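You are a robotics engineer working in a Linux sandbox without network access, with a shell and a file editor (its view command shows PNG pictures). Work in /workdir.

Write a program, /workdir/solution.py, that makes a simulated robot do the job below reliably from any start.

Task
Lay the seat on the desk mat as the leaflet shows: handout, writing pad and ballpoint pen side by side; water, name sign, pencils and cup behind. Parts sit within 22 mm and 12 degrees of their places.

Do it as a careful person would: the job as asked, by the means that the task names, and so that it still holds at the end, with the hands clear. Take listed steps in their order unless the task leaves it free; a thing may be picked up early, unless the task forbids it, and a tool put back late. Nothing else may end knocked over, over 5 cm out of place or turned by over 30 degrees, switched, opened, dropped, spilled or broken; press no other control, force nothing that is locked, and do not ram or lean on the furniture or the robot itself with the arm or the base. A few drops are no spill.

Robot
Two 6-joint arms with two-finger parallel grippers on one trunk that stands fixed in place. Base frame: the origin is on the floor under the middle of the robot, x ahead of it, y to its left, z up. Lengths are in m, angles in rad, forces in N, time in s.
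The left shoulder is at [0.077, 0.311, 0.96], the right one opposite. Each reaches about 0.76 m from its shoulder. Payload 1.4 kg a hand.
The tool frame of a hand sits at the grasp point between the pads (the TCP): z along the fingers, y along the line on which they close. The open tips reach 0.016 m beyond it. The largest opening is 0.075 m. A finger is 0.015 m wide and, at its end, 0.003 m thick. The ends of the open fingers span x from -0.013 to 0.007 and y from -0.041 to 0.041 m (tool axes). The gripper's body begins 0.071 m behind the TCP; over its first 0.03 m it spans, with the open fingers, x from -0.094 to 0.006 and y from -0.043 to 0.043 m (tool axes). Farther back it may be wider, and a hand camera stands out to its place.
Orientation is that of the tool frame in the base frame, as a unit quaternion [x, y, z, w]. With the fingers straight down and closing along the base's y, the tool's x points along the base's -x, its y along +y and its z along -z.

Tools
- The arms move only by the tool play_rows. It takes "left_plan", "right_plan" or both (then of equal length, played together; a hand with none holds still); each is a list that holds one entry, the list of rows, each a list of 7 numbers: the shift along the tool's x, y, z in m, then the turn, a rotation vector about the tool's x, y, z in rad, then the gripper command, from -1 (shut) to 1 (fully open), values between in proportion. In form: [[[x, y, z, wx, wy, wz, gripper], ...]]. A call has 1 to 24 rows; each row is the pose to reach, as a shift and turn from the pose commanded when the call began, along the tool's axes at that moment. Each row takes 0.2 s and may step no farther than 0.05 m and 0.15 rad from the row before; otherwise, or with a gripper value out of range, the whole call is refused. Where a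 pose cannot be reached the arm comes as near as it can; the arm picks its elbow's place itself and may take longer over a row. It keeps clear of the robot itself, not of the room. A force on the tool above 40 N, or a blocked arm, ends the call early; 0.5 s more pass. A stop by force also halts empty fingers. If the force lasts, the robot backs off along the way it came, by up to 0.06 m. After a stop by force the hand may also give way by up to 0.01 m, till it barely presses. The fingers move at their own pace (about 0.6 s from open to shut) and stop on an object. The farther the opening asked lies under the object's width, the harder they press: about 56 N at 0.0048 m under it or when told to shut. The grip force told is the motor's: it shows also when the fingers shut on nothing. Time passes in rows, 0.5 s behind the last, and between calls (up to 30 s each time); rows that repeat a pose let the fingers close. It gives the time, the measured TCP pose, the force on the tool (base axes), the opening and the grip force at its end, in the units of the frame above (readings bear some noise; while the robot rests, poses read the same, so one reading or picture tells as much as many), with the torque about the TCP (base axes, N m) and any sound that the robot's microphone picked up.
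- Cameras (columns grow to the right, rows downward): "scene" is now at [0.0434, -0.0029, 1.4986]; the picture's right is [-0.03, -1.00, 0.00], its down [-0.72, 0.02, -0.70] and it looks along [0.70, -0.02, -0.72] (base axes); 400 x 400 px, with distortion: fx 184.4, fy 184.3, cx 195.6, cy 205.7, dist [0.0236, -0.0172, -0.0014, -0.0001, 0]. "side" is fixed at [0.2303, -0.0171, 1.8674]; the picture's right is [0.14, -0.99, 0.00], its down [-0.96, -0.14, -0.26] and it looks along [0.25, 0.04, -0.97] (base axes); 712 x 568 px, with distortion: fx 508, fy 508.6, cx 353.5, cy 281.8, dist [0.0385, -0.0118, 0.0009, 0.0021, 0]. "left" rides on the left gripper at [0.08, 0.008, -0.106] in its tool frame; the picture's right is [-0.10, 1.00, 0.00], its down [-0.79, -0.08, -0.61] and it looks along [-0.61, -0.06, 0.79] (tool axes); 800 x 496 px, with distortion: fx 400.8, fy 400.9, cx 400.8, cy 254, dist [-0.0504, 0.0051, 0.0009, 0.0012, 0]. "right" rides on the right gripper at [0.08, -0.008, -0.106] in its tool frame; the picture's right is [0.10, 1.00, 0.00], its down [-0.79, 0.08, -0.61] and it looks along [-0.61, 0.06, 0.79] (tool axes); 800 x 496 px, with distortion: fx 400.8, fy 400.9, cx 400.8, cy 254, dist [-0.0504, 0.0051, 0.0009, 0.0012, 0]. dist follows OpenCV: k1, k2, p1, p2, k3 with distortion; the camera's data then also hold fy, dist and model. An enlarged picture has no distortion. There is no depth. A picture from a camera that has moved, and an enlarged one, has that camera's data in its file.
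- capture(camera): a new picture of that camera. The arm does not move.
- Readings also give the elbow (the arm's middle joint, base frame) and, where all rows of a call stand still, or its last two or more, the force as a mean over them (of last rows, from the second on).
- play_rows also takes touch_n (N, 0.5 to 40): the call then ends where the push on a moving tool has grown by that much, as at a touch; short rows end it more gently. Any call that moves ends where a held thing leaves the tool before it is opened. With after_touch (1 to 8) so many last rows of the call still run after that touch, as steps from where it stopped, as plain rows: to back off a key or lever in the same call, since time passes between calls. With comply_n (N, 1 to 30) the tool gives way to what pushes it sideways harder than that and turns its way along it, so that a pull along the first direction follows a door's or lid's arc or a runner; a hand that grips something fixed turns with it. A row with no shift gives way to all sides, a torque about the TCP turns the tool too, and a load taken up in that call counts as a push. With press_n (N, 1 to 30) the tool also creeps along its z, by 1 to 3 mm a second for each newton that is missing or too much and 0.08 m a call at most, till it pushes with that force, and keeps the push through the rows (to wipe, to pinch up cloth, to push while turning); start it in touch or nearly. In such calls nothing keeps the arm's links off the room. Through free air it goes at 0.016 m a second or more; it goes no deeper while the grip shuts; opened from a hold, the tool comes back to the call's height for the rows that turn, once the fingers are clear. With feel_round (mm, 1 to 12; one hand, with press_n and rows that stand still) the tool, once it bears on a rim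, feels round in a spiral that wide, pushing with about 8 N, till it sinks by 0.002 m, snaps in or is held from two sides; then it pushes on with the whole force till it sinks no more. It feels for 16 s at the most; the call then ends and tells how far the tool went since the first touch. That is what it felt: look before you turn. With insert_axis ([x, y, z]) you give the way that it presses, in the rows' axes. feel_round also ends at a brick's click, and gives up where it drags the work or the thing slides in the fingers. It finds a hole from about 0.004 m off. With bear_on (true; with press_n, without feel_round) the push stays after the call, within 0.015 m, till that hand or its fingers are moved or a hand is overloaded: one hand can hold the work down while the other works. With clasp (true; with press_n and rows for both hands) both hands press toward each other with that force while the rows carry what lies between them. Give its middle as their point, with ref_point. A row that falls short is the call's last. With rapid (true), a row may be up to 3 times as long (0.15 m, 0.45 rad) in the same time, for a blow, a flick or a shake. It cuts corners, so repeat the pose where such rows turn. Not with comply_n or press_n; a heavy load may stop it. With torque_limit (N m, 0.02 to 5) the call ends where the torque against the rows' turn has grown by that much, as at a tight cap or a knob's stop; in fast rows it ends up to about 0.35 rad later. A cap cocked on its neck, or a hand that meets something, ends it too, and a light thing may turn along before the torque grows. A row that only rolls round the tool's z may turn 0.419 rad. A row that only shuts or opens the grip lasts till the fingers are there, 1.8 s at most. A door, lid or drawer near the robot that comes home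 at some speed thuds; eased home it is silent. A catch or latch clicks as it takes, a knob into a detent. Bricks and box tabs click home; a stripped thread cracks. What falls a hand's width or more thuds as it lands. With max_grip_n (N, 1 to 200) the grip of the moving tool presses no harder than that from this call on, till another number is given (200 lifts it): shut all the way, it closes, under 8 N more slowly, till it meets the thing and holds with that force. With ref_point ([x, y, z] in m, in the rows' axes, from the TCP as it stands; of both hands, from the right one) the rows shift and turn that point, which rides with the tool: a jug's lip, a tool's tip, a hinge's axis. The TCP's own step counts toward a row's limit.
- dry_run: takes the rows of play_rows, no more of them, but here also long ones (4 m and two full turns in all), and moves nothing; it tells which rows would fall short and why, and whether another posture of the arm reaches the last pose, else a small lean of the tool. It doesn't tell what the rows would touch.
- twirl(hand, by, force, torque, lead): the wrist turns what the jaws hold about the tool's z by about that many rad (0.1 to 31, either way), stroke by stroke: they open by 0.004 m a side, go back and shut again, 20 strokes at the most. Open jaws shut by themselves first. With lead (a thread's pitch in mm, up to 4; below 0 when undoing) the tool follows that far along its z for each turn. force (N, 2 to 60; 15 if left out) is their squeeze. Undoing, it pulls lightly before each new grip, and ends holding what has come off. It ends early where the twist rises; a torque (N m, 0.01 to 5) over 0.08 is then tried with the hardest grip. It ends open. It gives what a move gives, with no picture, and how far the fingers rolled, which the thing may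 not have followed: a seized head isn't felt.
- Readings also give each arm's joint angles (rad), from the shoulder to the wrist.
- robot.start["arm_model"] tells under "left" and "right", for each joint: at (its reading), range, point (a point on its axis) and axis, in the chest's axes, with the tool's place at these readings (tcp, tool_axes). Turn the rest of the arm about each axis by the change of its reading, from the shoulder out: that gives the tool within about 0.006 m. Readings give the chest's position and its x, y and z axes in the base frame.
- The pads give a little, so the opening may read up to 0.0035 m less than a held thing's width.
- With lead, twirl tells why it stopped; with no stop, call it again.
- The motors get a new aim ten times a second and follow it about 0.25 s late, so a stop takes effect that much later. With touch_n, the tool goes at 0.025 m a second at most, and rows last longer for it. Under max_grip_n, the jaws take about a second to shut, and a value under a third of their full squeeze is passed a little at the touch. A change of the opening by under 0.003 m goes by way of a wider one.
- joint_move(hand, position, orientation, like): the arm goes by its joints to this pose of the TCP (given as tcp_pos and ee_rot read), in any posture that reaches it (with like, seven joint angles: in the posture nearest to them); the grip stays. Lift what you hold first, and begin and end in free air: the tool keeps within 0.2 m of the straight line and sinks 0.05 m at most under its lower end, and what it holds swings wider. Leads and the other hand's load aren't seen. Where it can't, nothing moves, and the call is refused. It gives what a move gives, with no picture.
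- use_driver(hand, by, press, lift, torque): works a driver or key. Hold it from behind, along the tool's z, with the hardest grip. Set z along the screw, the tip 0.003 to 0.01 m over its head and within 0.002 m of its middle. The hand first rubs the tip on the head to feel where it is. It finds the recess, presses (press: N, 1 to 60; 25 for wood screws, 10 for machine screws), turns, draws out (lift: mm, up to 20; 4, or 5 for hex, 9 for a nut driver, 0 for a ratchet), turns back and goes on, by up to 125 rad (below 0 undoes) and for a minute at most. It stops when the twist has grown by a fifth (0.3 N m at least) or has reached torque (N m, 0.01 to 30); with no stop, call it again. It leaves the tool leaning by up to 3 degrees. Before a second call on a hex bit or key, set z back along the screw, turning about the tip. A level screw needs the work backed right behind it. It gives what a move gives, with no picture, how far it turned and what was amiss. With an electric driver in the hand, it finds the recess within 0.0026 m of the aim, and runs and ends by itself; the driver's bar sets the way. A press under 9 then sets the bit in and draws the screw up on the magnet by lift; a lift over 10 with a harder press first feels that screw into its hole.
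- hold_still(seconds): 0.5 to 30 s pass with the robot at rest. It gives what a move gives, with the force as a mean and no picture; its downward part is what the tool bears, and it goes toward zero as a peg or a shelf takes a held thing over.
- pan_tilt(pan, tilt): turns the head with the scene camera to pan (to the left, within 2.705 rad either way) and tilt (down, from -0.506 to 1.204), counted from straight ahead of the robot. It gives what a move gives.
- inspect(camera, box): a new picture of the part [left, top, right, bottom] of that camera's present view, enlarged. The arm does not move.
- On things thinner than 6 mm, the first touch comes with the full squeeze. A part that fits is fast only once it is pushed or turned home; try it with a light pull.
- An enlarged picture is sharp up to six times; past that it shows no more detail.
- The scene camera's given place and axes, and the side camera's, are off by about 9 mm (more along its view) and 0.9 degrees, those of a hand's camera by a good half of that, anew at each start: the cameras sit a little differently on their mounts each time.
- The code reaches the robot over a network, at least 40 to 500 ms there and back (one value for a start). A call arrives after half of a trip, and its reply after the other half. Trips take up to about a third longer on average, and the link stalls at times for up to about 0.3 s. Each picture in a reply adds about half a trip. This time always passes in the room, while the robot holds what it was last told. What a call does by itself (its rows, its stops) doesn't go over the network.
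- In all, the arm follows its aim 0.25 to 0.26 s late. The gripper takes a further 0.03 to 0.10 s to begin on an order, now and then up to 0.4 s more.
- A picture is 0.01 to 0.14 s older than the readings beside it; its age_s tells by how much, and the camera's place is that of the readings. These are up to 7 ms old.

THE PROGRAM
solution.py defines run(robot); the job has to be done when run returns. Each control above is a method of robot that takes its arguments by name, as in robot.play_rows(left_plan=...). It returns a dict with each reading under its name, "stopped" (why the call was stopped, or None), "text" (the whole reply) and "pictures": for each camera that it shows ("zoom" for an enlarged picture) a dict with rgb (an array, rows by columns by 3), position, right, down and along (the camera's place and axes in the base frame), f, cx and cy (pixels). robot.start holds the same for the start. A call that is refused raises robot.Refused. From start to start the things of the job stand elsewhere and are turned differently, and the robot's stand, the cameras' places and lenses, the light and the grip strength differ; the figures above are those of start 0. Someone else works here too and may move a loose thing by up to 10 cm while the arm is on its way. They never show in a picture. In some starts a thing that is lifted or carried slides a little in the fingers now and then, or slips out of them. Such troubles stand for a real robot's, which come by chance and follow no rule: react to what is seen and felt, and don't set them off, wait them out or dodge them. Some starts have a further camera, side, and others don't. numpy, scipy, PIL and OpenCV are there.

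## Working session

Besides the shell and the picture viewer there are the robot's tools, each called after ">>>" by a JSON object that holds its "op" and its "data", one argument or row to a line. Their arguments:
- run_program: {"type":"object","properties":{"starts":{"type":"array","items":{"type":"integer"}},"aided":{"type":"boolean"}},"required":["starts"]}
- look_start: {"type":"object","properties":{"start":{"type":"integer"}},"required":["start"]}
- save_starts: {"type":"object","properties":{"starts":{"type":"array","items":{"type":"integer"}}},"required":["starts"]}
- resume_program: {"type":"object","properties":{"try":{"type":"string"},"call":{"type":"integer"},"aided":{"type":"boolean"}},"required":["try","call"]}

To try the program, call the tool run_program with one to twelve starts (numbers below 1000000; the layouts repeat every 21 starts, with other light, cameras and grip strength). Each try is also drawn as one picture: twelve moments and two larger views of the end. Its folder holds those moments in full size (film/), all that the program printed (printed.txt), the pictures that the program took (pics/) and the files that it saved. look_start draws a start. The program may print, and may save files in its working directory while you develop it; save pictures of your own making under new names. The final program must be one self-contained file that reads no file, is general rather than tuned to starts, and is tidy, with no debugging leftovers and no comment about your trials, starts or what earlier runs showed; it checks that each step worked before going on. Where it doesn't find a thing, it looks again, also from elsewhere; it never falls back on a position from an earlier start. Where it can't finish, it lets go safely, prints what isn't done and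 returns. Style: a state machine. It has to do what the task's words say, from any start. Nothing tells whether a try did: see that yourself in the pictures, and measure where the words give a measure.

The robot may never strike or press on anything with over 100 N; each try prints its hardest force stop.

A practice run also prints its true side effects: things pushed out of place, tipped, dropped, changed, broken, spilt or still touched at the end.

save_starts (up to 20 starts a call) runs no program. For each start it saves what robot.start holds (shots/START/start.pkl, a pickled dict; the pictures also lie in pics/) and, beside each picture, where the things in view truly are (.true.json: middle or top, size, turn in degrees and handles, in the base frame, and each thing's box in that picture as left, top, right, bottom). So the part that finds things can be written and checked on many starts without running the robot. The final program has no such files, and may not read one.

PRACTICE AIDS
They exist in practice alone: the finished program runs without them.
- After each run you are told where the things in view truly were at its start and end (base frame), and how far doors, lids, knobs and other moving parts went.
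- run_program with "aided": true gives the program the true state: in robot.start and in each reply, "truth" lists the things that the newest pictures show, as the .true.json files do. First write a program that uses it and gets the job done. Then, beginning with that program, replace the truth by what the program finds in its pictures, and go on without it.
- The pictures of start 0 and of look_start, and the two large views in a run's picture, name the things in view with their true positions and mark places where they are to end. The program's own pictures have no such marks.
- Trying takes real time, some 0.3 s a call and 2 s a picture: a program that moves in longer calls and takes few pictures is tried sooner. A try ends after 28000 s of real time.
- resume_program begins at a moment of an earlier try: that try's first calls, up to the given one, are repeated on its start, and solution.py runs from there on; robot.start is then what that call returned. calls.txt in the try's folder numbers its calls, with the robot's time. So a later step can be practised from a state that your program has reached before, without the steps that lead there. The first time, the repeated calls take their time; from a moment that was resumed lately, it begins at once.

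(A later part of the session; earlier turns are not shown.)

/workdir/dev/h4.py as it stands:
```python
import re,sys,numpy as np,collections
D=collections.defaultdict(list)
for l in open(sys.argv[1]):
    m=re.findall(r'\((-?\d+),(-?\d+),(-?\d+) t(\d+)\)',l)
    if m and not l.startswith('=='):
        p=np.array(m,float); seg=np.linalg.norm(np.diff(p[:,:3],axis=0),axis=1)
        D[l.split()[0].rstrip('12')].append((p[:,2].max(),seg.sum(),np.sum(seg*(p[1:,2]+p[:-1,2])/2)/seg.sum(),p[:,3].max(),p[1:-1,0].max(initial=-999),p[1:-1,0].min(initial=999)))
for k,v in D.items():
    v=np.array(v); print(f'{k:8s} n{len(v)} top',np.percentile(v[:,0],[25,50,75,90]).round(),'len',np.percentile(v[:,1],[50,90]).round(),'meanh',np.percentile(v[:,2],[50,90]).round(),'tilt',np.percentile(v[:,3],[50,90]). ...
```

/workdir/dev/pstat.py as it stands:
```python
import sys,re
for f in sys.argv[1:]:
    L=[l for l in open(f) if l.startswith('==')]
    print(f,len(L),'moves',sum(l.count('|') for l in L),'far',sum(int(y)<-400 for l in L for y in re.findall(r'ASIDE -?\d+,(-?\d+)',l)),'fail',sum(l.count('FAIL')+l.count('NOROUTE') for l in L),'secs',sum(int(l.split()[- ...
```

```bash
cd /workdir && renice -n 19 -p 11993 12001 12007 12008 >/dev/null; cat src/80_job.py
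```

```text
# ---------------------------------------------------------------- the job

HEAD_POSES = [(0.0, 1.05), (0.12, 0.95), (-0.12, 1.15)]
SEARCH_POINTS = grid([-0.08, 0.12], [-0.55, -0.3, 0.0, 0.3], [0.0])
MOST_ATTEMPTS, MOST_SETBACKS = 9, 25
SLIDE = np.array([0.012, 0, 0.012, 0, 0.2, 0])      # how far a thing may have slid in the fingers
GIVE = np.repeat([2 * MM, 0.02], 3)                 # how far a held thing may be from where the arm's readings put it


class State(Enum):
    SET_UP = auto()
    CALIBRATE = auto()
    LOOK = auto()
    SEARCH = auto()
    CHOOSE = auto()
    PICK = auto()
    CARRY = auto()
    SET_DOWN = auto()
    LAY = auto()
    INSERT = auto()
    HAND_OVER = auto()
    PUSH = auto()
    WITHDRAW = auto()
    RECOVER = auto()
    REDIRECT = auto()
    LET_DOWN = auto()
    DONE = auto()


def tour(postures, start, count):
    """So many postures that differ as much as can be, each followed by the nearest."""
    chosen = [0][:len(postures)]
    while 0 < len(chosen) < count:
        chosen.append(norm(postures[:, None] - postures[chosen]).min(1).argmax())
    while chosen:
        start = postures[chosen.pop(np.abs(postures[chosen] - start).max(1).argmin())]
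        yield start


class Job:
    """The state machine: each state is a method that returns the next one."""

    def __init__(self, robot):
        self.arms = [Arm(robot, name) for name in ("left", "right")]
        self.eyes, self.world = Eyes(robot, self.arms), World()
        self.planner = self.step = None
        self.setbacks = 0
        self.doubted = False    # the last approach was broken off, so the next one rests on a second look
        self.unseen, self.wanted, self.held, self.calibrated = [], [], [], []

    def run(self):
        state = State.SET_UP
        while state is not State.DONE:
            try:
                state = getattr(self, state.name.lower())()
            except Setback as setback:
                print(f"{state.name}: {setback}")
                self.setbacks += 1
                state = State.RECOVER if self.planner and self.setbacks < MOST_SETBACKS + 4 else State.DONE
        undone = [part.name for part in self.world.parts if not self.is_laid(part)]
        print(f"Not done: {', '.join(undone)}." if undone else "The seat is laid.")

    # ---- what the states share

    def is_laid(self, part, limits=WELL):
        if part.pose is None or part in self.unseen or any(move.thing is part for move in self.held):
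            return False
        return part.berth in part.seats if part.seats else part.berth is None and part.is_within(*limits)

    def is_ready(self, part):
        """Whether the job can go on past this part. The foot may stand roughly until the plate is in it."""
        if part.shape is FOOT and part.set_down:
            return self.is_laid(part, SQUARELY if self.world.riders(part) else ROUGHLY)
        return self.is_laid(part, WELL if part.set_down or part.is_sheet else SQUARELY)

    def to_do(self):
        parts = []
        for part in self.world.parts:
            has_host = all(seat.host in parts or self.is_ready(seat.host) for seat in part.seats)
            if has_host and part.attempts < MOST_ATTEMPTS and not self.is_ready(part):
                parts.append(part)
        return parts

    def other(self, arm):
        return self.arms[arm is self.arms[0]]

    def free_arms(self):
        return [arm for arm in self.arms if all(move.arm is not arm for move in self.held)]

    def travel(self, arm, goal):
        """Take the arm, with what it holds, to these joint angles."""
        balls, carried = hand_balls(max(arm.opening, arm.gap)), []
        for move in (move for move in self.held if move.arm is arm):
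            carried.append(move.thing)
            balls = np.vstack([balls, move.load])
        if np.abs(goal - arm.aim).max() > 0.02:
            search = RouteSearch(arm, goal, balls, self.planner.obstacles(arm, *carried), bool(carried), self.planner.random)
            arm.follow(search.best(), 0.7 if carried else 1)
        shift, angle = apart(arm.tool, arm.tool_at(arm.aim))
        if not carried and (shift > 5 * MM or angle > 1.5 * DEG):
            arm.anchor()

    def sight(self, thing, view):
        """Fit the thing in a view whose camera may be some millimetres off: across its view, or failing that along it too."""
        frame, sigma = pose(thing.middle, view.camera[:3, :3]), np.repeat([0.4 * MM, 0.006], 3)
        across, along = (fit_shape(thing.shape, thing.pose, [view], self.world.solids(thing), frame,
                                   (0.014, 0.014, depth, 0, 0, 0), sigma) for depth in (0, 0.016))
        return along if across.edges <= 0.6 and along.edges > 0.72 else across

    def approach(self, arm, thing, hover):
        """Go near the thing, see that it is still there, and return by how much the hand finds it shifted."""
        self.travel(arm, arm.solve(hover))
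        fit = self.sight(thing, self.eyes.hand_view(arm))
        shift = carry(fit.pose, thing.shape.middle) - thing.middle
        is_there = fit.edges > 0.6 and fit.colour > 0.3
        self.doubted = not (is_there or self.doubted or thing.berth or fit.seen < 0.15)
        if self.doubted:
            raise Setback(f"the {thing.name} is no longer where it was")
        return shift * is_there

    def fit_held(self, move, views, search, sigma):
        """Find the held thing in the views, and from that how it sits in the fingers. Tell how well it was seen."""
        thing, tool = move.thing, move.arm.tool
        thing.pose = tool @ inv(move.hold)
        others = self.world.solids(thing, move.end.berth and move.end.berth.host)
        best = fit_in_hand(thing.shape, thing.pose, views, others, tool, search, sigma)
        if best.quality > GLIMPSED:
            turned_by = apart(thing.pose, best.pose)[1]
            thing.pose, move.hold = best.pose, inv(best.pose) @ tool
            if turned_by > 11 * DEG:
                raise Setback(f"the {thing.name} has turned in the fingers")
        return best.quality

    def views_of_berth(self, move, posts):
        """Views of the held thing and its host from all sides, with the cameras fixed on the host."""
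        watcher, host = self.other(move.arm), move.end.berth.host
        move.thing.pose = move.arm.tool @ inv(move.hold)
        views = [self.eyes.hand_view(move.arm), self.eyes.scene_view(carry(move.end.pose, move.thing.shape.cloud))]
        posts.sort(key=lambda q: norm(q - watcher.q))
        for q in posts:
            watcher.opening = 0.0
            self.travel(watcher, q)
            views.append(self.eyes.hand_view(watcher, carry(move.end.pose, (move.end.berth.depth + 0.012) * UP)))
        fits = [self.sight(host, view) for view in views]
        for view, fit in zip(views, fits):
            view.camera = host.pose @ inv(fit.pose) @ view.camera
        views = [view for view, fit in zip(views, fits) if fit.quality > GLIMPSED and fit.seen > 0.25]
        if not views:
            raise Setback(f"the {host.name} is no longer where it was")
        return views

    def line_up(self, move, posts):
        """See the held thing over its berth, and return by how much it was misjudged."""
        expected = move.arm.tool @ inv(move.hold)
        quality = self.fit_held(move, self.views_of_berth(move, posts), SLIDE + [0, 4 * MM, 0, 0, 0, 0], GIVE)
        if quality < FOUND and move.thing.shape is PENCIL:
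            raise Setback(f"the {move.thing.name} is not to be seen over the {move.end.berth.host.name}")
        return apart(expected, move.thing.pose)[0]

    def stands_in_berth(self, move, posts):
        """A pencil that has missed its hole may give way in the fingers, which feels as if it went in."""
        views = self.views_of_berth(move, posts)
        fit = fit_shape(PENCIL, move.end.pose, views, self.world.solids(move.thing), move.end.pose, (0, 0, 0, 0.1, 0.1, 0), GIVE / 2)
        return fit.quality > FOUND

    def enter(self, move, across):
        """Feel the held thing into the berth's mouth, also a little to either side, and tell whether it went in."""
        arm = move.arm
        for aside in pose(np.outer([0, 2 * MM, -2 * MM], across)):
            arm.move(aside @ move.over_mouth(3 * MM), pace=0.1)
            if arm.lag > 1.5 * BEARING:
                break
            arm.move(aside @ move.over_mouth(-8.5 * MM), pace=0.04)
            if arm.lag < BEARING:
                arm.move(aside @ move.over_mouth(2.5 * MM - move.end.berth.depth), pace=0.06)
                if arm.lag < 1.5 * BEARING:
                    return True
            arm.move(aside @ move.over_mouth(5 * MM), pace=0.1)
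        return False

    def let_go(self, move, opening=0):
        move.arm.open(max(move.release, move.arm.gap + 5 * MM, opening))
        self.held.remove(move)
        move.arm.move(hovering(move.arm.tool), slack=0.03)

    def leave(self, move, T):
        """Note that the thing is left at this pose."""
        move.thing.pose, move.thing.berth, move.thing.set_down = T, move.end.berth, move.end.kind is Kind.PLACE

    # ---- the states

    def set_up(self):
        for arm in self.arms:
            arm.follow([REST])
            arm.anchor()
        if not any(self.eyes.find_mat(pan, tilt) for pan, tilt in HEAD_POSES):
            raise Setback("the desk mat is not in sight")
        self.planner = Planner(self.world, self.arms, self.eyes.stand)
        self.unseen = self.world.survey(self.eyes.scene_view())
        return State.CALIBRATE

    def calibrate(self):
        arm = self.arms[len(self.calibrated)]
        calibration = self.eyes.calibrations[arm]
        arm.open(WIDEST)
        fingertips = self.eyes.capture(arm.name)
        postures, _ = self.planner.viewpoints(arm, np.zeros(3), (0.3, 0.48), 0.19, 10 * DEG)
        for q in tour(postures, arm.q, 9):
            arm.opening = 0.0
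            self.travel(arm, q)
            arm.rest()
            calibration.sight_mat(self.eyes.capture(arm.name), self.world.solids())
            if calibration.sightings and not calibration.sight_fingertips(fingertips):
                arm.open(WIDEST, rows=5)
                fingertips = self.eyes.capture(arm.name)
        if not calibration.is_sound():
            raise Setback(f"the {arm.name} hand's pictures of the mat do not agree")
        self.calibrated.append(arm)
        return State.WITHDRAW

    def look(self):
        self.unseen = self.world.survey(self.eyes.scene_view(), [move.thing for move in self.held])
        return State.REDIRECT if self.held else State.CHOOSE

    def search(self):
        """Look for the wanted things with the hands' cameras: where they were, then all over the table."""
        for thing in self.wanted:
            thing.attempts += 1
        for point in [thing.middle for thing in self.wanted if thing.pose is not None] + list(SEARCH_POINTS):
            arm = min(self.arms, key=lambda arm: norm(arm.foot[:3, 3] - point))
            postures, eyes = self.planner.viewpoints(arm, point, (0.25, 0.4), 0.17, 15 * DEG)
            if len(postures):
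                self.travel(self.other(arm), REST)
                arm.opening = 0.0
                self.travel(arm, postures[np.argmax(unit(eyes[:12] - point)[:, 2])])
                view = self.eyes.hand_view(arm)
                self.unseen = [thing for thing in self.unseen if self.world.find(thing, view) <= FOUND]
            if not set(self.wanted) & set(self.unseen):
                break
        for thing in set(self.wanted) & set(self.unseen):
            thing.attempts += MOST_ATTEMPTS // 2
        for arm in self.arms:
            self.travel(arm, REST)
        return State.CHOOSE

    def choose(self):
        to_do = self.to_do()
        if not to_do or self.setbacks >= MOST_SETBACKS:
            return State.DONE
        self.wanted = [thing for thing in self.unseen if thing is to_do[0] or (thing.pose is None and not thing.attempts)]
        if self.wanted:
            return State.SEARCH
        self.step = self.planner.next_step(to_do)
        if not self.step or self.step.thing.attempts > MOST_ATTEMPTS:
            to_do[0].attempts += MOST_ATTEMPTS // 2
            return State.LOOK
        self.step.thing.attempts += 1
        return State.PUSH if isinstance(self.step, Push) else State.PICK

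    def pick(self):
        move = self.step
        arm, thing = move.arm, move.thing
        arm.opening = move.grips.opening
        tool = thing.pose @ move.hold
        shift = self.approach(arm, thing, hovering(tool))
        if move.grips.is_thin:      # the picture tells well only where it is between the jaws
            shift = shift @ tool[:3, 1] * tool[:3, 1]
        tool = pose(shift) @ tool
        is_there = arm.reaches(hovering(tool, 0.04), hovering(tool, 0.018)) and arm.reaches(tool)
        self.held.append(move)
        if is_there:
            arm.shut(thing.squeeze, thing.least_gap)
        if not move.is_gripped():
            self.let_go(move, move.grips.opening)
            move.grips.distrust(move.hold)
            raise Setback(f"the fingers missed the {thing.name}")
        for giver in self.held[:-1]:
            self.let_go(giver)
            self.travel(giver.arm, REST)
        thing.berth = None
        arm.move(raised(tool, move.start.lift), pace=0.25)
        return State.CARRY

    def carry(self):
        move = self.step
        arm, thing = move.arm, move.thing
        lift = 0 if move.end.kind is Kind.AIR else move.end.lift
        self.travel(arm, arm.solve(raised(move.end.pose @ move.hold, lift)))
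        if not arm.is_holding:
            raise Setback(f"the {thing.name} has left the fingers")
        if move.end.berth:
            return State.INSERT
        if thing.is_sheet or thing.shape is PLATE:
            view = self.eyes.scene_view(carry(arm.tool @ inv(move.hold), thing.shape.cloud))
        else:
            view = self.eyes.hand_view(arm)
        self.fit_held(move, [view], SLIDE, (2 * MM, 0.3 * MM, 2 * MM, 0.005, 0.05, 0.005))
        if move.end.kind is Kind.AIR:
            return State.HAND_OVER
        return State.LAY if thing.is_sheet else State.SET_DOWN

    def set_down(self):
        move = self.step
        tool = move.end.pose @ move.hold
        move.arm.move(raised(tool, 10 * MM))
        move.arm.move(raised(tool, -0.5 * MM), pace=0.08)
        self.leave(move, self.world.rested(move.thing, move.end.pose))
        self.let_go(move)
        return State.WITHDRAW

    def lay(self):
        move = self.step
        arm, tool = move.arm, move.end.pose @ move.hold
        arm.move(raised(tool, 8 * MM))
        arm.move(raised(tool, -MM), pace=0.1)
        arm.open(WIDEST, rows=8)
        self.held.remove(move)
        self.leave(move, tipped_up(move.end.pose, -LAY_ANGLE))
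        for T in shedding(move.end.pose, tool):
            arm.move(T, pace=0.2)
        arm.move(raised(arm.tool, 0.04))
        return State.WITHDRAW

    def insert(self):
        move = self.step
        move.arm.move(move.over_mouth(12 * MM), pace=0.2)
        posts = [] if move.thing.shape is PLATE else self.planner.watching_posts(self.other(move.arm), move.thing, move.end.berth)
        for axis in (1, 0, 1, 0, 1):
            is_in = self.line_up(move, posts) < 4 * MM and self.enter(move, move.end.berth.pose[:3, axis])
            if is_in and (move.thing.shape is not PENCIL or self.stands_in_berth(move, posts)):
                self.leave(move, move.end.pose)
                self.let_go(move)
                return State.WITHDRAW
            move.arm.move(move.over_mouth(7 * MM + max(move.arm.lag, 0)), pace=0.1)
        raise Setback(f"the {move.thing.name} does not go into the {move.end.berth.host.name}")

    def hand_over(self):
        giver = self.step
        self.step = self.planner.plan(giver.thing, [], keep_clear=giver.keep_clear, hands=[(self.other(giver.arm), giver.grips)])
        if not self.step:
            raise Setback(f"the other hand cannot take the {giver.thing.name}")
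        return State.PICK

    def push(self):
        push = self.step
        arm, thing = push.arm, push.thing
        arm.opening = push.opening
        shift = self.approach(arm, thing, raised(push.start, 0.04))
        tips = carry(push.start, FINGERTIPS)
        height = np.min(tips[:, 2] - self.world.heights(tips))
        must_feel = thing.is_sheet and height < 12 * MM
        if must_feel:
            shift = (arm.feel_floor(raised(push.start, -height)) - MM) * UP
        start, end = pose(shift) @ np.array([push.start, push.end])
        if shift[2] > 12 * MM or not arm.reaches(raised(start, 0 if must_feel else 0.03), start):
            raise Setback(f"the fingers came down on something beside the {thing.name}")
        arm.move(end, pace=0.08)
        shift = (end - start)[:3, 3]
        back = pose(-8 * MM * unit(shift))
        arm.move(back @ end, hovering(back @ end), pace=0.25)
        for part in (thing, *self.world.riders(thing)):
            part.pose = pose(0.4 * shift) @ part.pose
        return State.WITHDRAW

    def withdraw(self):
        for arm in self.free_arms():
            self.travel(arm, REST)
        return State.LOOK if len(self.calibrated) == len(self.arms) else State.CALIBRATE

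    def recover(self):
        """Find out what is still held, and lift the hands clear of whatever may have fallen."""
        for arm in self.arms:
            arm.rest()
        for move in self.held:
            move.thing.pose, move.thing.berth = self.world.rested(move.thing, move.arm.tool @ inv(move.hold)), None
        self.held = [move for move in self.held if move.arm.is_holding]
        for giver in self.held[:-1]:
            self.let_go(giver)
        for arm in self.arms:
            if arm.tool[2, 3] < 0.16:
                arm.move(raised(arm.tool, 0.05), pace=0.25, slack=0.05)
            arm.anchor()
        for move in self.held:
            move.thing.pose = move.arm.tool @ inv(move.hold)
        return State.WITHDRAW

    def redirect(self):
        """Choose anew where the held thing goes: aside, if its host has been moved."""
        move = self.held[0]
        thing = move.thing
        thing.attempts += 1
        astray = [seat.host for seat in thing.seats if not seat.host.is_within(*(ROUGHLY if thing.shape is PLATE else WELL))]
        keep_clear = [*move.keep_clear, *(solid for host in astray for solid in host.solids(host.place))]
        as_held = replace(move.grips, tools=move.hold[None], costs=np.zeros(1))
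        self.step = self.planner.plan(thing, [], keep_clear=keep_clear, hands=[(move.arm, as_held)], in_hand=True)
        if not self.step or thing.attempts > MOST_ATTEMPTS or self.setbacks >= MOST_SETBACKS:
            return State.LET_DOWN
        self.held = [self.step]
        return State.CARRY

    def let_down(self):
        """Lower a thing that cannot be taken anywhere till it nearly touches, and let go of it."""
        move = self.held[0]
        arm, thing, drops = move.arm, move.thing, np.arange(0, 0.3, 3 * MM)
        balls = np.vstack([hand_balls(move.release), move.load])
        gaps = clearance(carry(raised(arm.tool, -drops), balls[:, :3]), balls[:, 3], self.planner.obstacles(arm, thing))
        arm.move(raised(arm.tool, -drops[np.argmax(gaps < 3 * MM)]), pace=0.2, slack=0.1)
        thing.pose, thing.set_down = self.world.rested(thing, arm.tool @ inv(move.hold)), False
        self.let_go(move)
        return State.WITHDRAW


def run(robot):
    Job(robot).run()bash: renice: command not found
```

```bash
cd /workdir && kill -STOP 12007 12008; cat src/60_things.py
```

```text
# ---------------------------------------------------------------- the things of the job

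UPRIGHT, LYING, FLAT = np.eye(4), turn("y", 90 * DEG), turn("x", 90 * DEG)
HALF_TURNS, ANY_TURN = np.array([0, np.pi]), np.arange(0, 360, 15) * DEG
MAT_TOP = 3
FLOOR_TOP = 10.5 * MM                           # the mat, the supports' bases and flat sheets are lower than this
GLIMPSED, FOUND, SURE = 0.42, 0.56, 0.68        # qualities of a fit
BERTH_BONUS = 0.13                              # from one side, a standing pencil looks much like a lying one


def at(x, y, z=MAT_TOP, yaw=0):
    return pose(np.array([x, y, z]) * MM) @ turn("z", yaw * DEG)


def grip(x, low, heading, tilt):
    """The tool, tilted from straight down toward the heading, with its tips at x and their lowest corner at low."""
    tool = turn("z", heading * DEG) @ turn("y", np.pi - tilt * DEG)
    pads = carry(tool, 8 * MM * UP)
    return pose((x * MM - pads[0], -pads[1], low * MM - carry(tool, FINGERTIPS)[:, 2].min())) @ tool


def round_axis(z, tilt, short=7):
    """The tool, tilted from straight down, with its grasp point this far short of an upright axis at the height z."""
    return at(0, 0, z) @ turn("y", np.pi - tilt * DEG) @ at(0, 0, -short)


@dataclass(eq=False)
class Grips:
    """Ways to hold a thing: tool poses in its frame, their costs, the opening to come with and the width to meet."""
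    tools: np.ndarray
    costs: np.ndarray
    opening: float
    width: tuple

    @property
    def is_thin(self):
        return self.width[1] < 10 * MM

    def distrust(self, hold):
        """Make the grips dearer that are tilted much like this one."""
        self.costs += 1.5 * (np.abs(np.arccos(self.tools[:, 2, 2] * 0.999) - np.arccos(hold[2, 2] * 0.999)) < 12 * DEG)


def grips(choices, opening, width):
    tools, costs = zip(*choices)
    return Grips(np.array(tools), np.array(costs), opening * MM, np.array(width) * MM)


@dataclass(eq=False)
class Berth:
    """A slot, hole or rest on a host, and the play (a twist) that a thing has in it."""
    host: "Thing"
    local: np.ndarray
    play: tuple
    depth: float

    @property
    def pose(self):
        return self.host.pose @ self.local


@dataclass(eq=False)
class Thing:
    name: str
    shape: Shape
    place: np.ndarray = None        # where it belongs on the mat ...
    seats: tuple = ()               # ... or the berths that it belongs in
    stock: tuple = ()
    grips: tuple = ()
    squeeze: float = 25.0
    least_gap: float = 0.0          # how far the jaws may shut on it
    attitudes: tuple = (UPRIGHT,)
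    spins: np.ndarray = (0.0,)      # turns about its own z that leave it the same
    yaws: np.ndarray = tuple(ANY_TURN)
    pose: np.ndarray = None
    berth: Berth = None
    attempts: int = 0
    set_down: bool = False

    @property
    def middle(self):
        return carry(self.pose, self.shape.middle)

    @property
    def is_sheet(self):
        return self.shape in (HANDOUT, PAD)

    @property
    def final_pose(self):
        return self.seats[0].host.place @ self.seats[0].local if self.seats else self.place

    @property
    def is_round(self):
        return len(self.spins) > 2

    def is_within(self, shift, angle):
        """Whether the thing is no farther than this from its place on the mat, and turned by no more."""
        if self.is_round or self.attitudes[0] is LYING:
            turned_by = np.arccos(np.clip(self.pose[:3, 2] @ self.place[:3, 2], -1, 1))
        else:
            turned_by = apart(self.pose, self.place @ turn("z", np.array(self.spins)))[1].min()
        return turned_by < angle and norm((self.middle - carry(self.place, self.shape.middle))[:2]) < shift

    def top(self, T):
        return carry(T, self.shape.corners)[:, 2].max()

    def solids(self, T=None):
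        T = self.pose if T is None else T
        return [] if T is None else [solid.at(T) for solid in self.shape.solids]

    def gap_to(self, solids):
        return clearance(carry(self.pose, self.shape.edge), 0, solids)

    def way_home(self):
        """The room that it takes now and in the end; a fallen sheet also slides over all between."""
        ends = self.solids() + self.solids(self.final_pose)
        return [Solid(np.vstack([solid.corners for solid in ends]))] if self.is_sheet and not self.berth else ends

    def standing(self, attitude):
        """The attitude, with the thing's middle over the origin and its underside at height zero."""
        middle = carry(attitude, self.shape.middle) * (attitude is not UPRIGHT)
        return pose((-middle[0], -middle[1], -carry(attitude, self.shape.corners)[:, 2].min())) @ attitude


def things_of_the_job():
    """The two supports, and the parts in the leaflet's order."""
    tilts, all_round, fine = range(-20, 61, 5), np.r_[-70:-20:10, 30:156:5], np.arange(0, 360, 5) * DEG
    board = Thing("serving board", BOARD, yaws=np.arange(-30, 31, 5) * DEG)
    sorter = Thing("paper sorter", SORTER, yaws=board.yaws)

    def sheet(name, shape, y):
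        half = shape.middle[2] / MM
        slot = Berth(sorter, at(0, SORTER_SLOTS[name], 82) @ inv(FLAT) @ pose(-shape.middle),
                     (0.03, 0, 0.005, 0.08, 0, 0), 0.04)
        edge = [(at(x, -63, half) @ FLAT @ turn("y", np.pi - tilt * DEG), abs(x) / 60 + abs(tilt) / 60)
                for x in range(-80, 21, 20) for tilt in range(-20, 51, 10)]
        return Thing(name, shape, at(-40, y), stock=(slot,), grips=(grips(edge, 26, (1, 8)),), squeeze=35.0,
                     yaws=np.arange(-80, 81, 10) * DEG, attitudes=(UPRIGHT, turn("x", -20 * DEG)))

    def rod(stations, low, leans, cost):
        return [(inv(LYING) @ grip(z, low, heading, tilt), cost(z, heading, tilt))
                for z in stations for heading, tilt in leans]

    both_ways = list(itertools.product((0, 180), range(-20, 56, 5)))
    pen = Thing("pen", PEN, at(-40, -175, MAT_TOP + 5.8) @ LYING @ pose(-PEN.middle), attitudes=(LYING,), yaws=fine,
                stock=(Berth(board, at(80, 41, 19.5) @ LYING @ pose(-PEN.middle), (0, 0.005, 0.012, 0.05, 0, 0), 0.01),),
                grips=(grips(rod((45, 55, 65, 75), -4.5, both_ways, lambda z, _, tilt: abs(z - 68) / 40 + abs(tilt) / 60),
                             26, (7, 13)),), squeeze=15.0)
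    foot = Thing("sign foot", FOOT, at(120, 55, yaw=90), spins=HALF_TURNS, yaws=ANY_TURN[:12],
                 grips=(grips([(grip(x, 5, 0, tilt), abs(x) / 60 + abs(tilt) / 100)
                               for x in range(-45, 46, 15) for tilt in tilts], 54, (31, 38)),))
    plate = Thing("name plate", PLATE, spins=HALF_TURNS, attitudes=(FLAT,), squeeze=35.0,
                  seats=(Berth(foot, at(0, 0, 8), (0.03, 0.002, 0, 0.15, 0, 0), 0.014),),
                  stock=(Berth(sorter, at(0, SORTER_SLOTS["plate"], 8), (0.03, 0.004, 0, 0.12, 0, 0), 0.035),),
                  grips=(grips([(grip(x, 54, 0, tilt), abs(x) / 80 + abs(tilt) / 100)
                                for x in range(-66, 67, 22) for tilt in range(-30, 71, 10)], 26, (0.8, 5)),))
    bottle = Thing("bottle", BOTTLE, at(120, 177), spins=ANY_TURN, attitudes=(UPRIGHT, LYING), squeeze=30.0,
                   grips=(grips([(grip(0, 118 + tilt / 30, 0, tilt), abs(tilt - 30) / 100) for tilt in range(0, 91, 10)], 56, (26, 33)),
                          grips([(round_axis(z, tilt, 0), 0.3 + (z < 50) + (tilt < 50))
                                 for z in (35, 62, 86) for tilt in all_round], 72, (44, 53))))
    block = Thing("pencil block", BLOCK, at(120, -70, yaw=90), spins=HALF_TURNS, yaws=ANY_TURN[:12],
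                  grips=tuple(grips([(grip(0, low, heading, tilt), abs(tilt) / 100 + (low - 10) / 15 + heading / 300)
                                     for low in (10, 18) for tilt in tilts], width + 19, (width - 5, width + 2))
                              for heading, width in ((0, 30), (90, 56))))
    lean = (0, 0, 0, 0.14, 0.14, 0)
    stand = tuple(Berth(sorter, at(x, y, 8), lean, 0.035) for x, y in SORTER_HOLES)
    holes = tuple(Berth(block, at(x, 0, 6), lean, 0.028) for x in (-14, 14))
    shaft = grips([(round_axis(z, tilt), abs(z - 80) / 60 + abs(tilt - 55) / 60)
                   for z in (65, 80, 95, 110) for tilt in range(20, 81, 5)], 22, (3.5, 9))
    fallen = grips(rod((75, 95, 115), -2.5, both_ways, lambda z, _, tilt: 1 + abs(z - 80) / 60), 22, (3.5, 9))
    pencils = [Thing(name, PENCIL, seats=holes, stock=stand, grips=(shaft, fallen), spins=ANY_TURN, attitudes=(LYING,),
                     yaws=fine, squeeze=40.0) for name in ("first pencil", "second pencil")]
    flats = [*itertools.product((-150, -120, -30, 0, 30, 120, 150, 180), tilts), *itertools.product((-60, 60), tilts[8:])]
    holder = Thing("cup holder", HOLDER, at(117, -150, yaw=-90), squeeze=15.0,
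                   grips=(grips([(grip(0, max(21, 15 + tilt / 5), heading, tilt), (abs(heading) in (60, 120)) + abs(tilt) / 100)
                                 for heading, tilt in flats], 75, (60, 69)),))
    cup = Thing("cup", CUP, seats=(Berth(holder, at(0, 0, 3), (0.005, 0.005, 0.005, 0, 0, 0), 0.034),),
                spins=ANY_TURN, squeeze=4.5, least_gap=58 * MM, attitudes=(UPRIGHT, turn("y", 82 * DEG)),
                grips=(grips([(grip(tilt / 15, low, 0, tilt), abs(tilt - 20) / 100 + (low - 54) / 14)
                              for low in (54, 61) for tilt in range(0, 76, 5)]
                             + [(round_axis(56, tilt), 2) for tilt in all_round], 75, (55, 71)),))
    return [board, sorter], [sheet("handout", HANDOUT, 112), sheet("pad", PAD, -62), pen, foot, plate, bottle, block,
                             *pencils, holder, cup]


class World:
    """Where everything is, as last seen."""

    def __init__(self):
        self.supports, self.parts = things_of_the_job()
        self.things = self.supports + self.parts
        self.bare_spots = np.zeros((0, 3))

    def solids(self, *without):
        """The bulk of all other things; one that has not been seen may still be in its stock."""
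        solids = []
        for thing in (thing for thing in self.things if thing not in without):
            presumed = [berth.pose for berth in thing.stock if berth.host.pose is not None and len(thing.stock) == 1]
            solids += [solid for T in (presumed if thing.pose is None else [thing.pose]) for solid in thing.solids(T)]
        return solids

    def riders(self, host):
        return [part for part in self.parts if part.berth and part.berth.host is host]

    def vacant(self, berths, thing):
        taken = [other.berth for other in self.parts if other is not thing]
        return [berth for berth in berths if berth.host.pose is not None and berth not in taken]

    def floors(self, without=None):
        """The flat solids that things may stand on."""
        large = [thing for thing in self.things if thing.shape.radius > 0.1 and thing is not without]
        return MAT.solids + [solid for thing in large for solid in thing.solids()[:1] if solid.high[2] < FLOOR_TOP]

    def heights(self, points, without=None):
        height = np.zeros(points.shape[:-1])
        for floor in self.floors(without):
            inside = floor.distance(points * [1, 1, 0] + floor.corners.mean(0) * UP) < 0
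            height[inside] = np.maximum(height[inside], floor.high[2])
        return height

    def rested(self, thing, T):
        """The pose in which the thing comes to rest from T: in the nearest attitude, and tilted if it is on an edge."""
        attitude = min(thing.attitudes, key=lambda R: abs(R[2, 2] - T[2, 2]))
        axis = int(abs(attitude[2, 0]) > 0.5) * 2
        level = turn("z", yaw_of(T, axis) - yaw_of(attitude, axis)) @ thing.standing(attitude)
        centre = (carry(T, thing.shape.middle) - carry(level, thing.shape.middle)) * [1, 1, 0]
        if thing in self.supports:
            return pose(centre) @ level
        if thing.is_sheet:
            return pose(centre + MAT_TOP * MM * UP) @ level
        under = carry(level, thing.shape.edge)
        under = under[under[:, 2] < MM]
        slopes = grid(*[np.linspace(-0.2, 0.2, 41)] * 2)
        needed = (self.heights(under + centre) - slopes @ under[:, :2].T).max(1)
        best = np.argmin(needed + 0.003 * norm(slopes))
        return from_twist([*centre[:2], needed[best], slopes[best, 1], -slopes[best, 0], 0]) @ level

    def fit(self, thing, view, T, berth):
        """Fit the thing near T, either in a berth or resting freely."""
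        shape, views, others = thing.shape, [view], self.solids(thing)
        others += [solid for part in self.parts if part.pose is None for slot in part.stock if slot.host is thing
                   for solid in part.solids(T @ slot.local)]
        if berth:
            play = np.array(berth.play)
            return fit_shape(shape, T, views, others, T, play, play + np.repeat([0.3 * MM, 0.003], 3))
        is_round = thing.is_round and abs(T[2, 2]) > 0.7
        reach = 0.008 + (0.2 if thing in self.supports else 0.08) * shape.radius
        search = np.array([reach, reach, 0, 0, 0, 0 if is_round else min(1.5 * reach / shape.radius, 0.5)])
        sigma = np.array([0.01, 0.01, 0.1 * MM, 0.3 * MM / shape.radius, 0.3 * MM / shape.radius, search[5] + 1e-4])
        if thing.is_sheet:
            sigma[2:5] = MM, 0.01, 0.01
        for scale in (1, 0.3):
            T = self.rested(thing, turned_to_handle(T, view, others) if shape is HOLDER and scale < 1 else T)
            frame = pose(T[:3, 3] if T[2, 2] > 0.7 else carry(T, shape.middle))
            fit = fit_shape(shape, T, views, others, frame, scale * search, sigma)
            T = fit.pose
        if thing.is_sheet and fit.edges < 0.92:
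            propped = fit_freely(shape, T, view, others)
            return propped if propped.edges > max(fit.edges + 0.04, 0.85) else fit
        if T[2, 2] > 0.7 and shape.radius < 0.1 and fit.edges < 0.92 and not (thing.set_down or shape is HOLDER):
            tipping = np.array([0.004, 0.004, 0, 0.15, min(0.15, 0.008 / shape.corners[:, 0].max()), 0])
            tipped = fit_shape(shape, T, views, others, T @ pose(1.6 * shape.middle * UP), tipping, sigma + tipping)
            if tipped.quality > fit.quality + 0.04:
                return tipped
        return fit

    def is_mirage(self, thing, T):
        """Whether what would be the thing at T is part of something else, or of the room beside the table."""
        spots = carry(T, thing.shape.spot)[::3, None]
        is_another = np.mean(clearance(spots, 0, self.solids(thing, *self.supports)) < 2 * MM) > 0.65
        middle = carry(T, thing.shape.middle)
        return is_another or middle[0] < WORK_AREA[0, 0] or middle[1] > WORK_AREA[1, 1]

    def find(self, thing, view, area=WORK_AREA):
        """Look for the thing where it was, in its berths, and then all over the area. Tell how well it was seen."""
        def best_of(guesses):
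            fits = [(self.fit(thing, view, T, berth), berth) for T, berth in guesses]
            fits = [(fit.quality + BERTH_BONUS * bool(berth), fit.pose, berth) for fit, berth in fits
                    if not self.is_mirage(thing, fit.pose)]
            return max(fits, key=lambda found: found[0], default=(0, None, None))

        def anywhere():
            alike = self.solids(thing, *[other for other in self.things if other.shape.key != thing.shape.key])
            alike += [skin.at(other.pose) for other in self.parts if other is not thing and other.pose is not None
                      for skin in other.shape.skins if skin.colour == "wine"]
            for attitude in thing.attitudes:
                yaws = np.array(thing.yaws[:1] if thing.is_round and attitude is UPRIGHT else thing.yaws)
                start = raised(thing.standing(attitude), 2 * MM)
                yield from ((T, None) for T in likely_poses(thing.shape, start, yaws, view, alike, area))

        berths = [(berth.pose, berth) for berth in self.vacant(thing.seats + thing.stock, thing)]
        last = [] if thing.pose is None else [(thing.pose, thing.berth)]
        quality = 0
        for guesses in (last, berths, anywhere()) if thing.berth else (last + berths, anywhere()):
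            found = best_of(guesses)
            if found[0] > quality + 0.05:
                quality, T, berth = found
            if quality > SURE + 0.15 * (thing.is_sheet and not thing.berth):
                break
        if quality > FOUND:
            thing.pose, thing.berth = self.rested(thing, T) if thing.is_sheet and thing.top(T) < 20 * MM else T, berth
        return quality

    def survey(self, view, held=()):
        """Bring all things but those held up to date from the view, and return those that it does not show."""
        spots = grid(np.arange(-0.14, 0.04, 0.03), np.arange(-0.6, -0.24, 0.03), [0])
        colours = view.sample(view.project(spots[:, None] + grid(*[np.linspace(-0.035, 0.035, 8)] * 2, [0])))
        self.bare_spots = spots[np.ptp(colours, axis=1).max(1) < 0.45]
        hosts_first = sorted(self.things, key=lambda thing: (thing in self.parts, bool(thing.seats), -thing.shape.radius))
        unsure = [thing for thing in hosts_first if thing not in held and self.find(thing, view) < 0.75]
        return [thing for thing in unsure if self.find(thing, view) <= FOUND]bash: kill: (12007) - No such process
```

```bash
cd /workdir && cat dev/pall.sh; for i in $(seq 1 55); do if pgrep -f dev/p1.py >/dev/null; then sleep 10; else break; fi; done; python dev/pstat.py /tmp/pall9.txt | tail -20; python dev/h4.py /tmp/pall9.txt | tail -14; grep -c NOROUTE /tmp/pall9.txt; grep -c Traceback /tmp/pall9.txt
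```

```text
cd /workdir; export OMP_NUM_THREADS=1; python dev/p1.py 0 1 2 3 4 5 6 7 8 9 > /tmp/pa.txt 2>&1 & python dev/p1.py 10 11 12 13 14 15 16 17 18 19 > /tmp/pb.txt 2>&1; wait; cat /tmp/pa.txt /tmp/pb.txt
/tmp/pall9.txt 17 moves 259 far 21 fail 1 secs 1242
foot     n26 top [35. 35. 41. 80.] len [247. 343.] meanh [34. 61.] tilt [ 5. 18.] x>170: 1 x<-150: 0
holder   n34 top [ 37.  50. 118. 198.] len [423. 830.] meanh [ 42. 124.] tilt [ 2. 10.] x>170: 1 x<-150: 0
handout  n17 top [68. 75. 88. 94.] len [394. 420.] meanh [53. 67.] tilt [90. 90.] x>170: 0 x<-150: 0
pad      n17 top [ 73.  76.  79. 103.] len [274. 318.] meanh [55. 80.] tilt [90. 90.] x>170: 0 x<-150: 0
pen      n20 top [ 52.  58.  79. 120.] len [555. 603.] meanh [46. 79.] tilt [90. 92.] x>170: 0 x<-150: 0
plate    n27 top [128. 180. 180. 180.] len [347. 450.] meanh [ 90. 121.] tilt [2. 3.] x>170: 0 x<-150: 0
bottle   n24 top [ 49.  88. 124. 154.] len [459. 876.] meanh [65. 94.] tilt [ 6. 17.] x>170: 5 x<-150: 0
block    n25 top [33. 40. 62. 85.] len [236. 563.] meanh [36. 58.] tilt [0. 8.] x>170: 0 x<-150: 0
pencil   n34 top [68. 77. 88. 98.] len [441. 489.] meanh [69. 80.] tilt [0. 5.] x>170: 1 x<-150: 1
cup      n24 top [ 67.  73.  80. 102.] len [546. 655.] meanh [52. 70.] tilt [0. 9.] x>170: 0 x<-150: 0
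1
0
```

```bash
cd /workdir && grep -n -i -E "NOROUTE|fail" /tmp/pall9.txt | cut -c1-250; python dev/h4.py /tmp/pall8.txt; tail -3 /tmp/pa.txt | cut -c1-200; tail -3 /tmp/pb.txt | cut -c1-200; pgrep -af "dev/" ; cat dev/p1.py | head -70
```

```text
17:== 0 [0.56 0.08] foot:L ASIDE 52,286 | block:R ASIDE -140,-540 NOROUTE | holder:L ASIDE -71,330 | handout:R | pad:R | pen:L | foot:L -17,0 y14 lean13 | plate:R AIR -125,-115 | plate:L | PUSH foot:L h-0t46 | bottle:R ASIDE 108,-120 | bottle:L | blo
foot     n32 top [ 35.  35.  80. 159.] len [254. 637.] meanh [ 34. 100.] tilt [ 3. 13.] x>170: 0 x<-150: 0
block    n29 top [ 33.  63.  89. 108.] len [292. 621.] meanh [48. 72.] tilt [0. 8.] x>170: 2 x<-150: 0
holder   n40 top [ 46.  88. 154. 209.] len [451. 851.] meanh [ 62. 138.] tilt [0. 9.] x>170: 0 x<-150: 0
handout  n20 top [ 98. 103. 160. 169.] len [417. 471.] meanh [ 79. 113.] tilt [90. 90.] x>170: 0 x<-150: 0
pad      n20 top [ 96. 111. 146. 197.] len [305. 429.] meanh [ 84. 126.] tilt [90. 90.] x>170: 0 x<-150: 0
pen      n23 top [ 67.  74. 132. 159.] len [575. 659.] meanh [56. 97.] tilt [90. 90.] x>170: 0 x<-150: 0
plate    n32 top [159. 180. 180. 180.] len [325. 462.] meanh [112. 126.] tilt [0. 3.] x>170: 0 x<-150: 0
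bottle   n28 top [ 60. 132. 154. 185.] len [552. 909.] meanh [ 92. 113.] tilt [ 6. 19.] x>170: 3 x<-150: 0
pencil   n40 top [ 86. 104. 128. 158.] len [466. 626.] meanh [ 81. 109.] tilt [0. 7.] x>170: 2 x<-150: 0
cup      n28 top [ 71.  87. 109. 138.] len [561. 692.] meanh [59. 93.] tilt [ 0. 12.] x>170: 1 x<-150: 0
holder 0.3s (43,-522,30 t0) (86,-488,47 t0) (123,-325,42 t2) (108,-168,33 t0)
cup 0.5s (-106,322,35 t0) (49,-130,67 t0) (108,-155,60 t0)
== 9 [ 0.56 -0.08] holder:R ASIDE 40,-510 | handout:R | pad:R 0,5 | pen:L ASIDE -125,60 | block:R ASIDE -140,-510 | pen:R -5,0 | PUSH foot:L h11t50 | foot:L -19,-1 y8 lean18 | plate:R AIR -125,35 | pl
  before, way = dijkstra(costs + doubts, indices=0, return_predecessors=True)[1], [1]
terminate called after throwing an instance of 'std::bad_alloc'
  what():  std::bad_alloc
446 bash /dev/fd/3
11993 sh dev/rpa.sh 025
12001 xargs -P2 -n1 python dev/rp.py
12292 bash /dev/fd/3
12293 bash /dev/fd/3
from t8 import *
class R: pass
Planner.route=lambda P,*a: RouteSearch(*a,P.random).best()
def setup(s):
    r=R(); r.start=pickle.load(open(f'shots/{s}/start.pkl','rb')); Tr,m=truth(s); arms=[Arm(r,h) for h in('left','right')]; W=World()
    for a in arms: a.foot=pose(-m)@a.foot_on_robot; a.q=REST.copy()
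    for t in W.things:
        n=NM.get(t.name,t.name); T=nominal(n,Tr,m)[1]
        if t.stock: t.berth=t.stock[n=='pencil2']; t.pose=t.berth.pose
        else: t.pose=W.rested(t,T)
    W.bare_spots=grid(np.arange(-0.14, 0.04, 0.03), np.arange(-0.6, -0.48, 0.03), [0])
    return W,arms,Planner(W,arms,pose(-m)),m
def desc(T): return f'h{np.degrees(np.arctan2(-T[0,1],T[1,1])):.0f}t{np.degrees(np.arccos(-T[2,2])):.0f}'
def play(W,arms,P,tag):
    todo=list(W.parts); out=f'== {tag} '; t0=time.time(); foot=W.parts[3]
    for it in range(40):
        if not todo: break
        mv=P.next_step(todo); t=mv.thing if mv else todo[0]; n=NM.get(t.name,t.name)
        if not mv:
            out+=f'**{n} FAIL** '; t.pose=t.final_pose; t.berth=t.seats[0] if t.seats else None; todo.remove(t); continue
        if isinstance(mv,Push):
            out+=f'PUSH {n}:{mv.arm.name[0].upper()} {desc(mv.start)} | '
            if mv.opening: W.parts[4].pose=W.parts[4].final_pose; t.pose=t.place; todo.remove(t)
            else: t.pose=W.rested(t,pose(t.pose[:3,3]+.3*(mv.end-mv.start)[:3,3])@turn('z',np.arctan2(-mv.start[0,1],mv.start[1,1])))
            continue
        a=mv.arm; A,B=mv.start.pose@mv.hold,mv.end.pose@mv.hold
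        try:
            k=len(P.route(a,a.solve(hovering(A)),hand_balls(mv.grips.opening),P.obstacles(a),False)); a.q=a.solve(raised(A,mv.start.lift))
            t1=time.time(); k=P.route(a,a.solve(raised(B,mv.end.lift)),np.vstack([hand_balls(mv.grips.width[1]),np.c_[carry(inv(mv.hold),t.shape.cloud),np.zeros(len(t.shape.cloud))]]),P.obstacles(a,t),True)
            if os.environ.get('R'): print(n,'%.1fs'%(time.time()-t1),*['(%.0f,%.0f,%.0f t%.0f)'%(*(carry(T,t.shape.middle)[:2]*1e3),carry(T,t.shape.corners)[:,2].min()*1e3,np.degrees(np.arccos(min(1,T[2,2])))) for T in a.tool_at(np.vstack([a.q,k]))@inv(mv.hold)])
            k=len(k)
        except Setback: k='NOROUTE'
        a.q=REST.copy(); t.pose,t.berth=mv.end.pose,mv.end.berth; lean=np.degrees(np.arccos(min(1,t.pose[2,2])))
        if t.is_sheet: t.pose=tipped_up(t.pose,-LAY_ANGLE)
        if t is foot: t.pose=W.rested(t,t.pose@at(0,-11*np.sin(lean*DEG),0))
        w=((t.pose[:2,3]-(t.place[:2,3] if mv.end.kind is Kind.PLACE and not t.seats else 0))*1e3).round().astype(int)
        out+=f'{n}:{a.name[0].upper()}'+(f' {desc(A)}>{desc(B)}' if os.environ.get('V') else '')+('' if mv.end.kind is Kind.PLACE else ' '+mv.end.kind.name)+(f' {w[0]},{w[1]}' if w.any() and not t.berth else '')+(f' y{np.degrees(yaw_of(t.pose))%180-90:.0f}' if n=='foot' and mv.end.kind is Kind.PLACE else '')+(f' lean{lean:.0f}' if n in('foot','plate') and lean>1 else '')+(f' {k}' if k=='NOROUTE' else '')+' | '
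        if mv.end.kind is Kind.PLACE:
            todo.remove(t)
            if n=='plate' and not foot.is_within(*SQUARELY): todo.insert(0,foot)
    return out+f'{round(time.time()-t0)} s'
if __name__=='__main__':
  for s in map(int,sys.argv[1:]):
    W,arms,P,m=setup(s); print(play(W,arms,P,f'{s} {m[:2]}'),flush=True)
```

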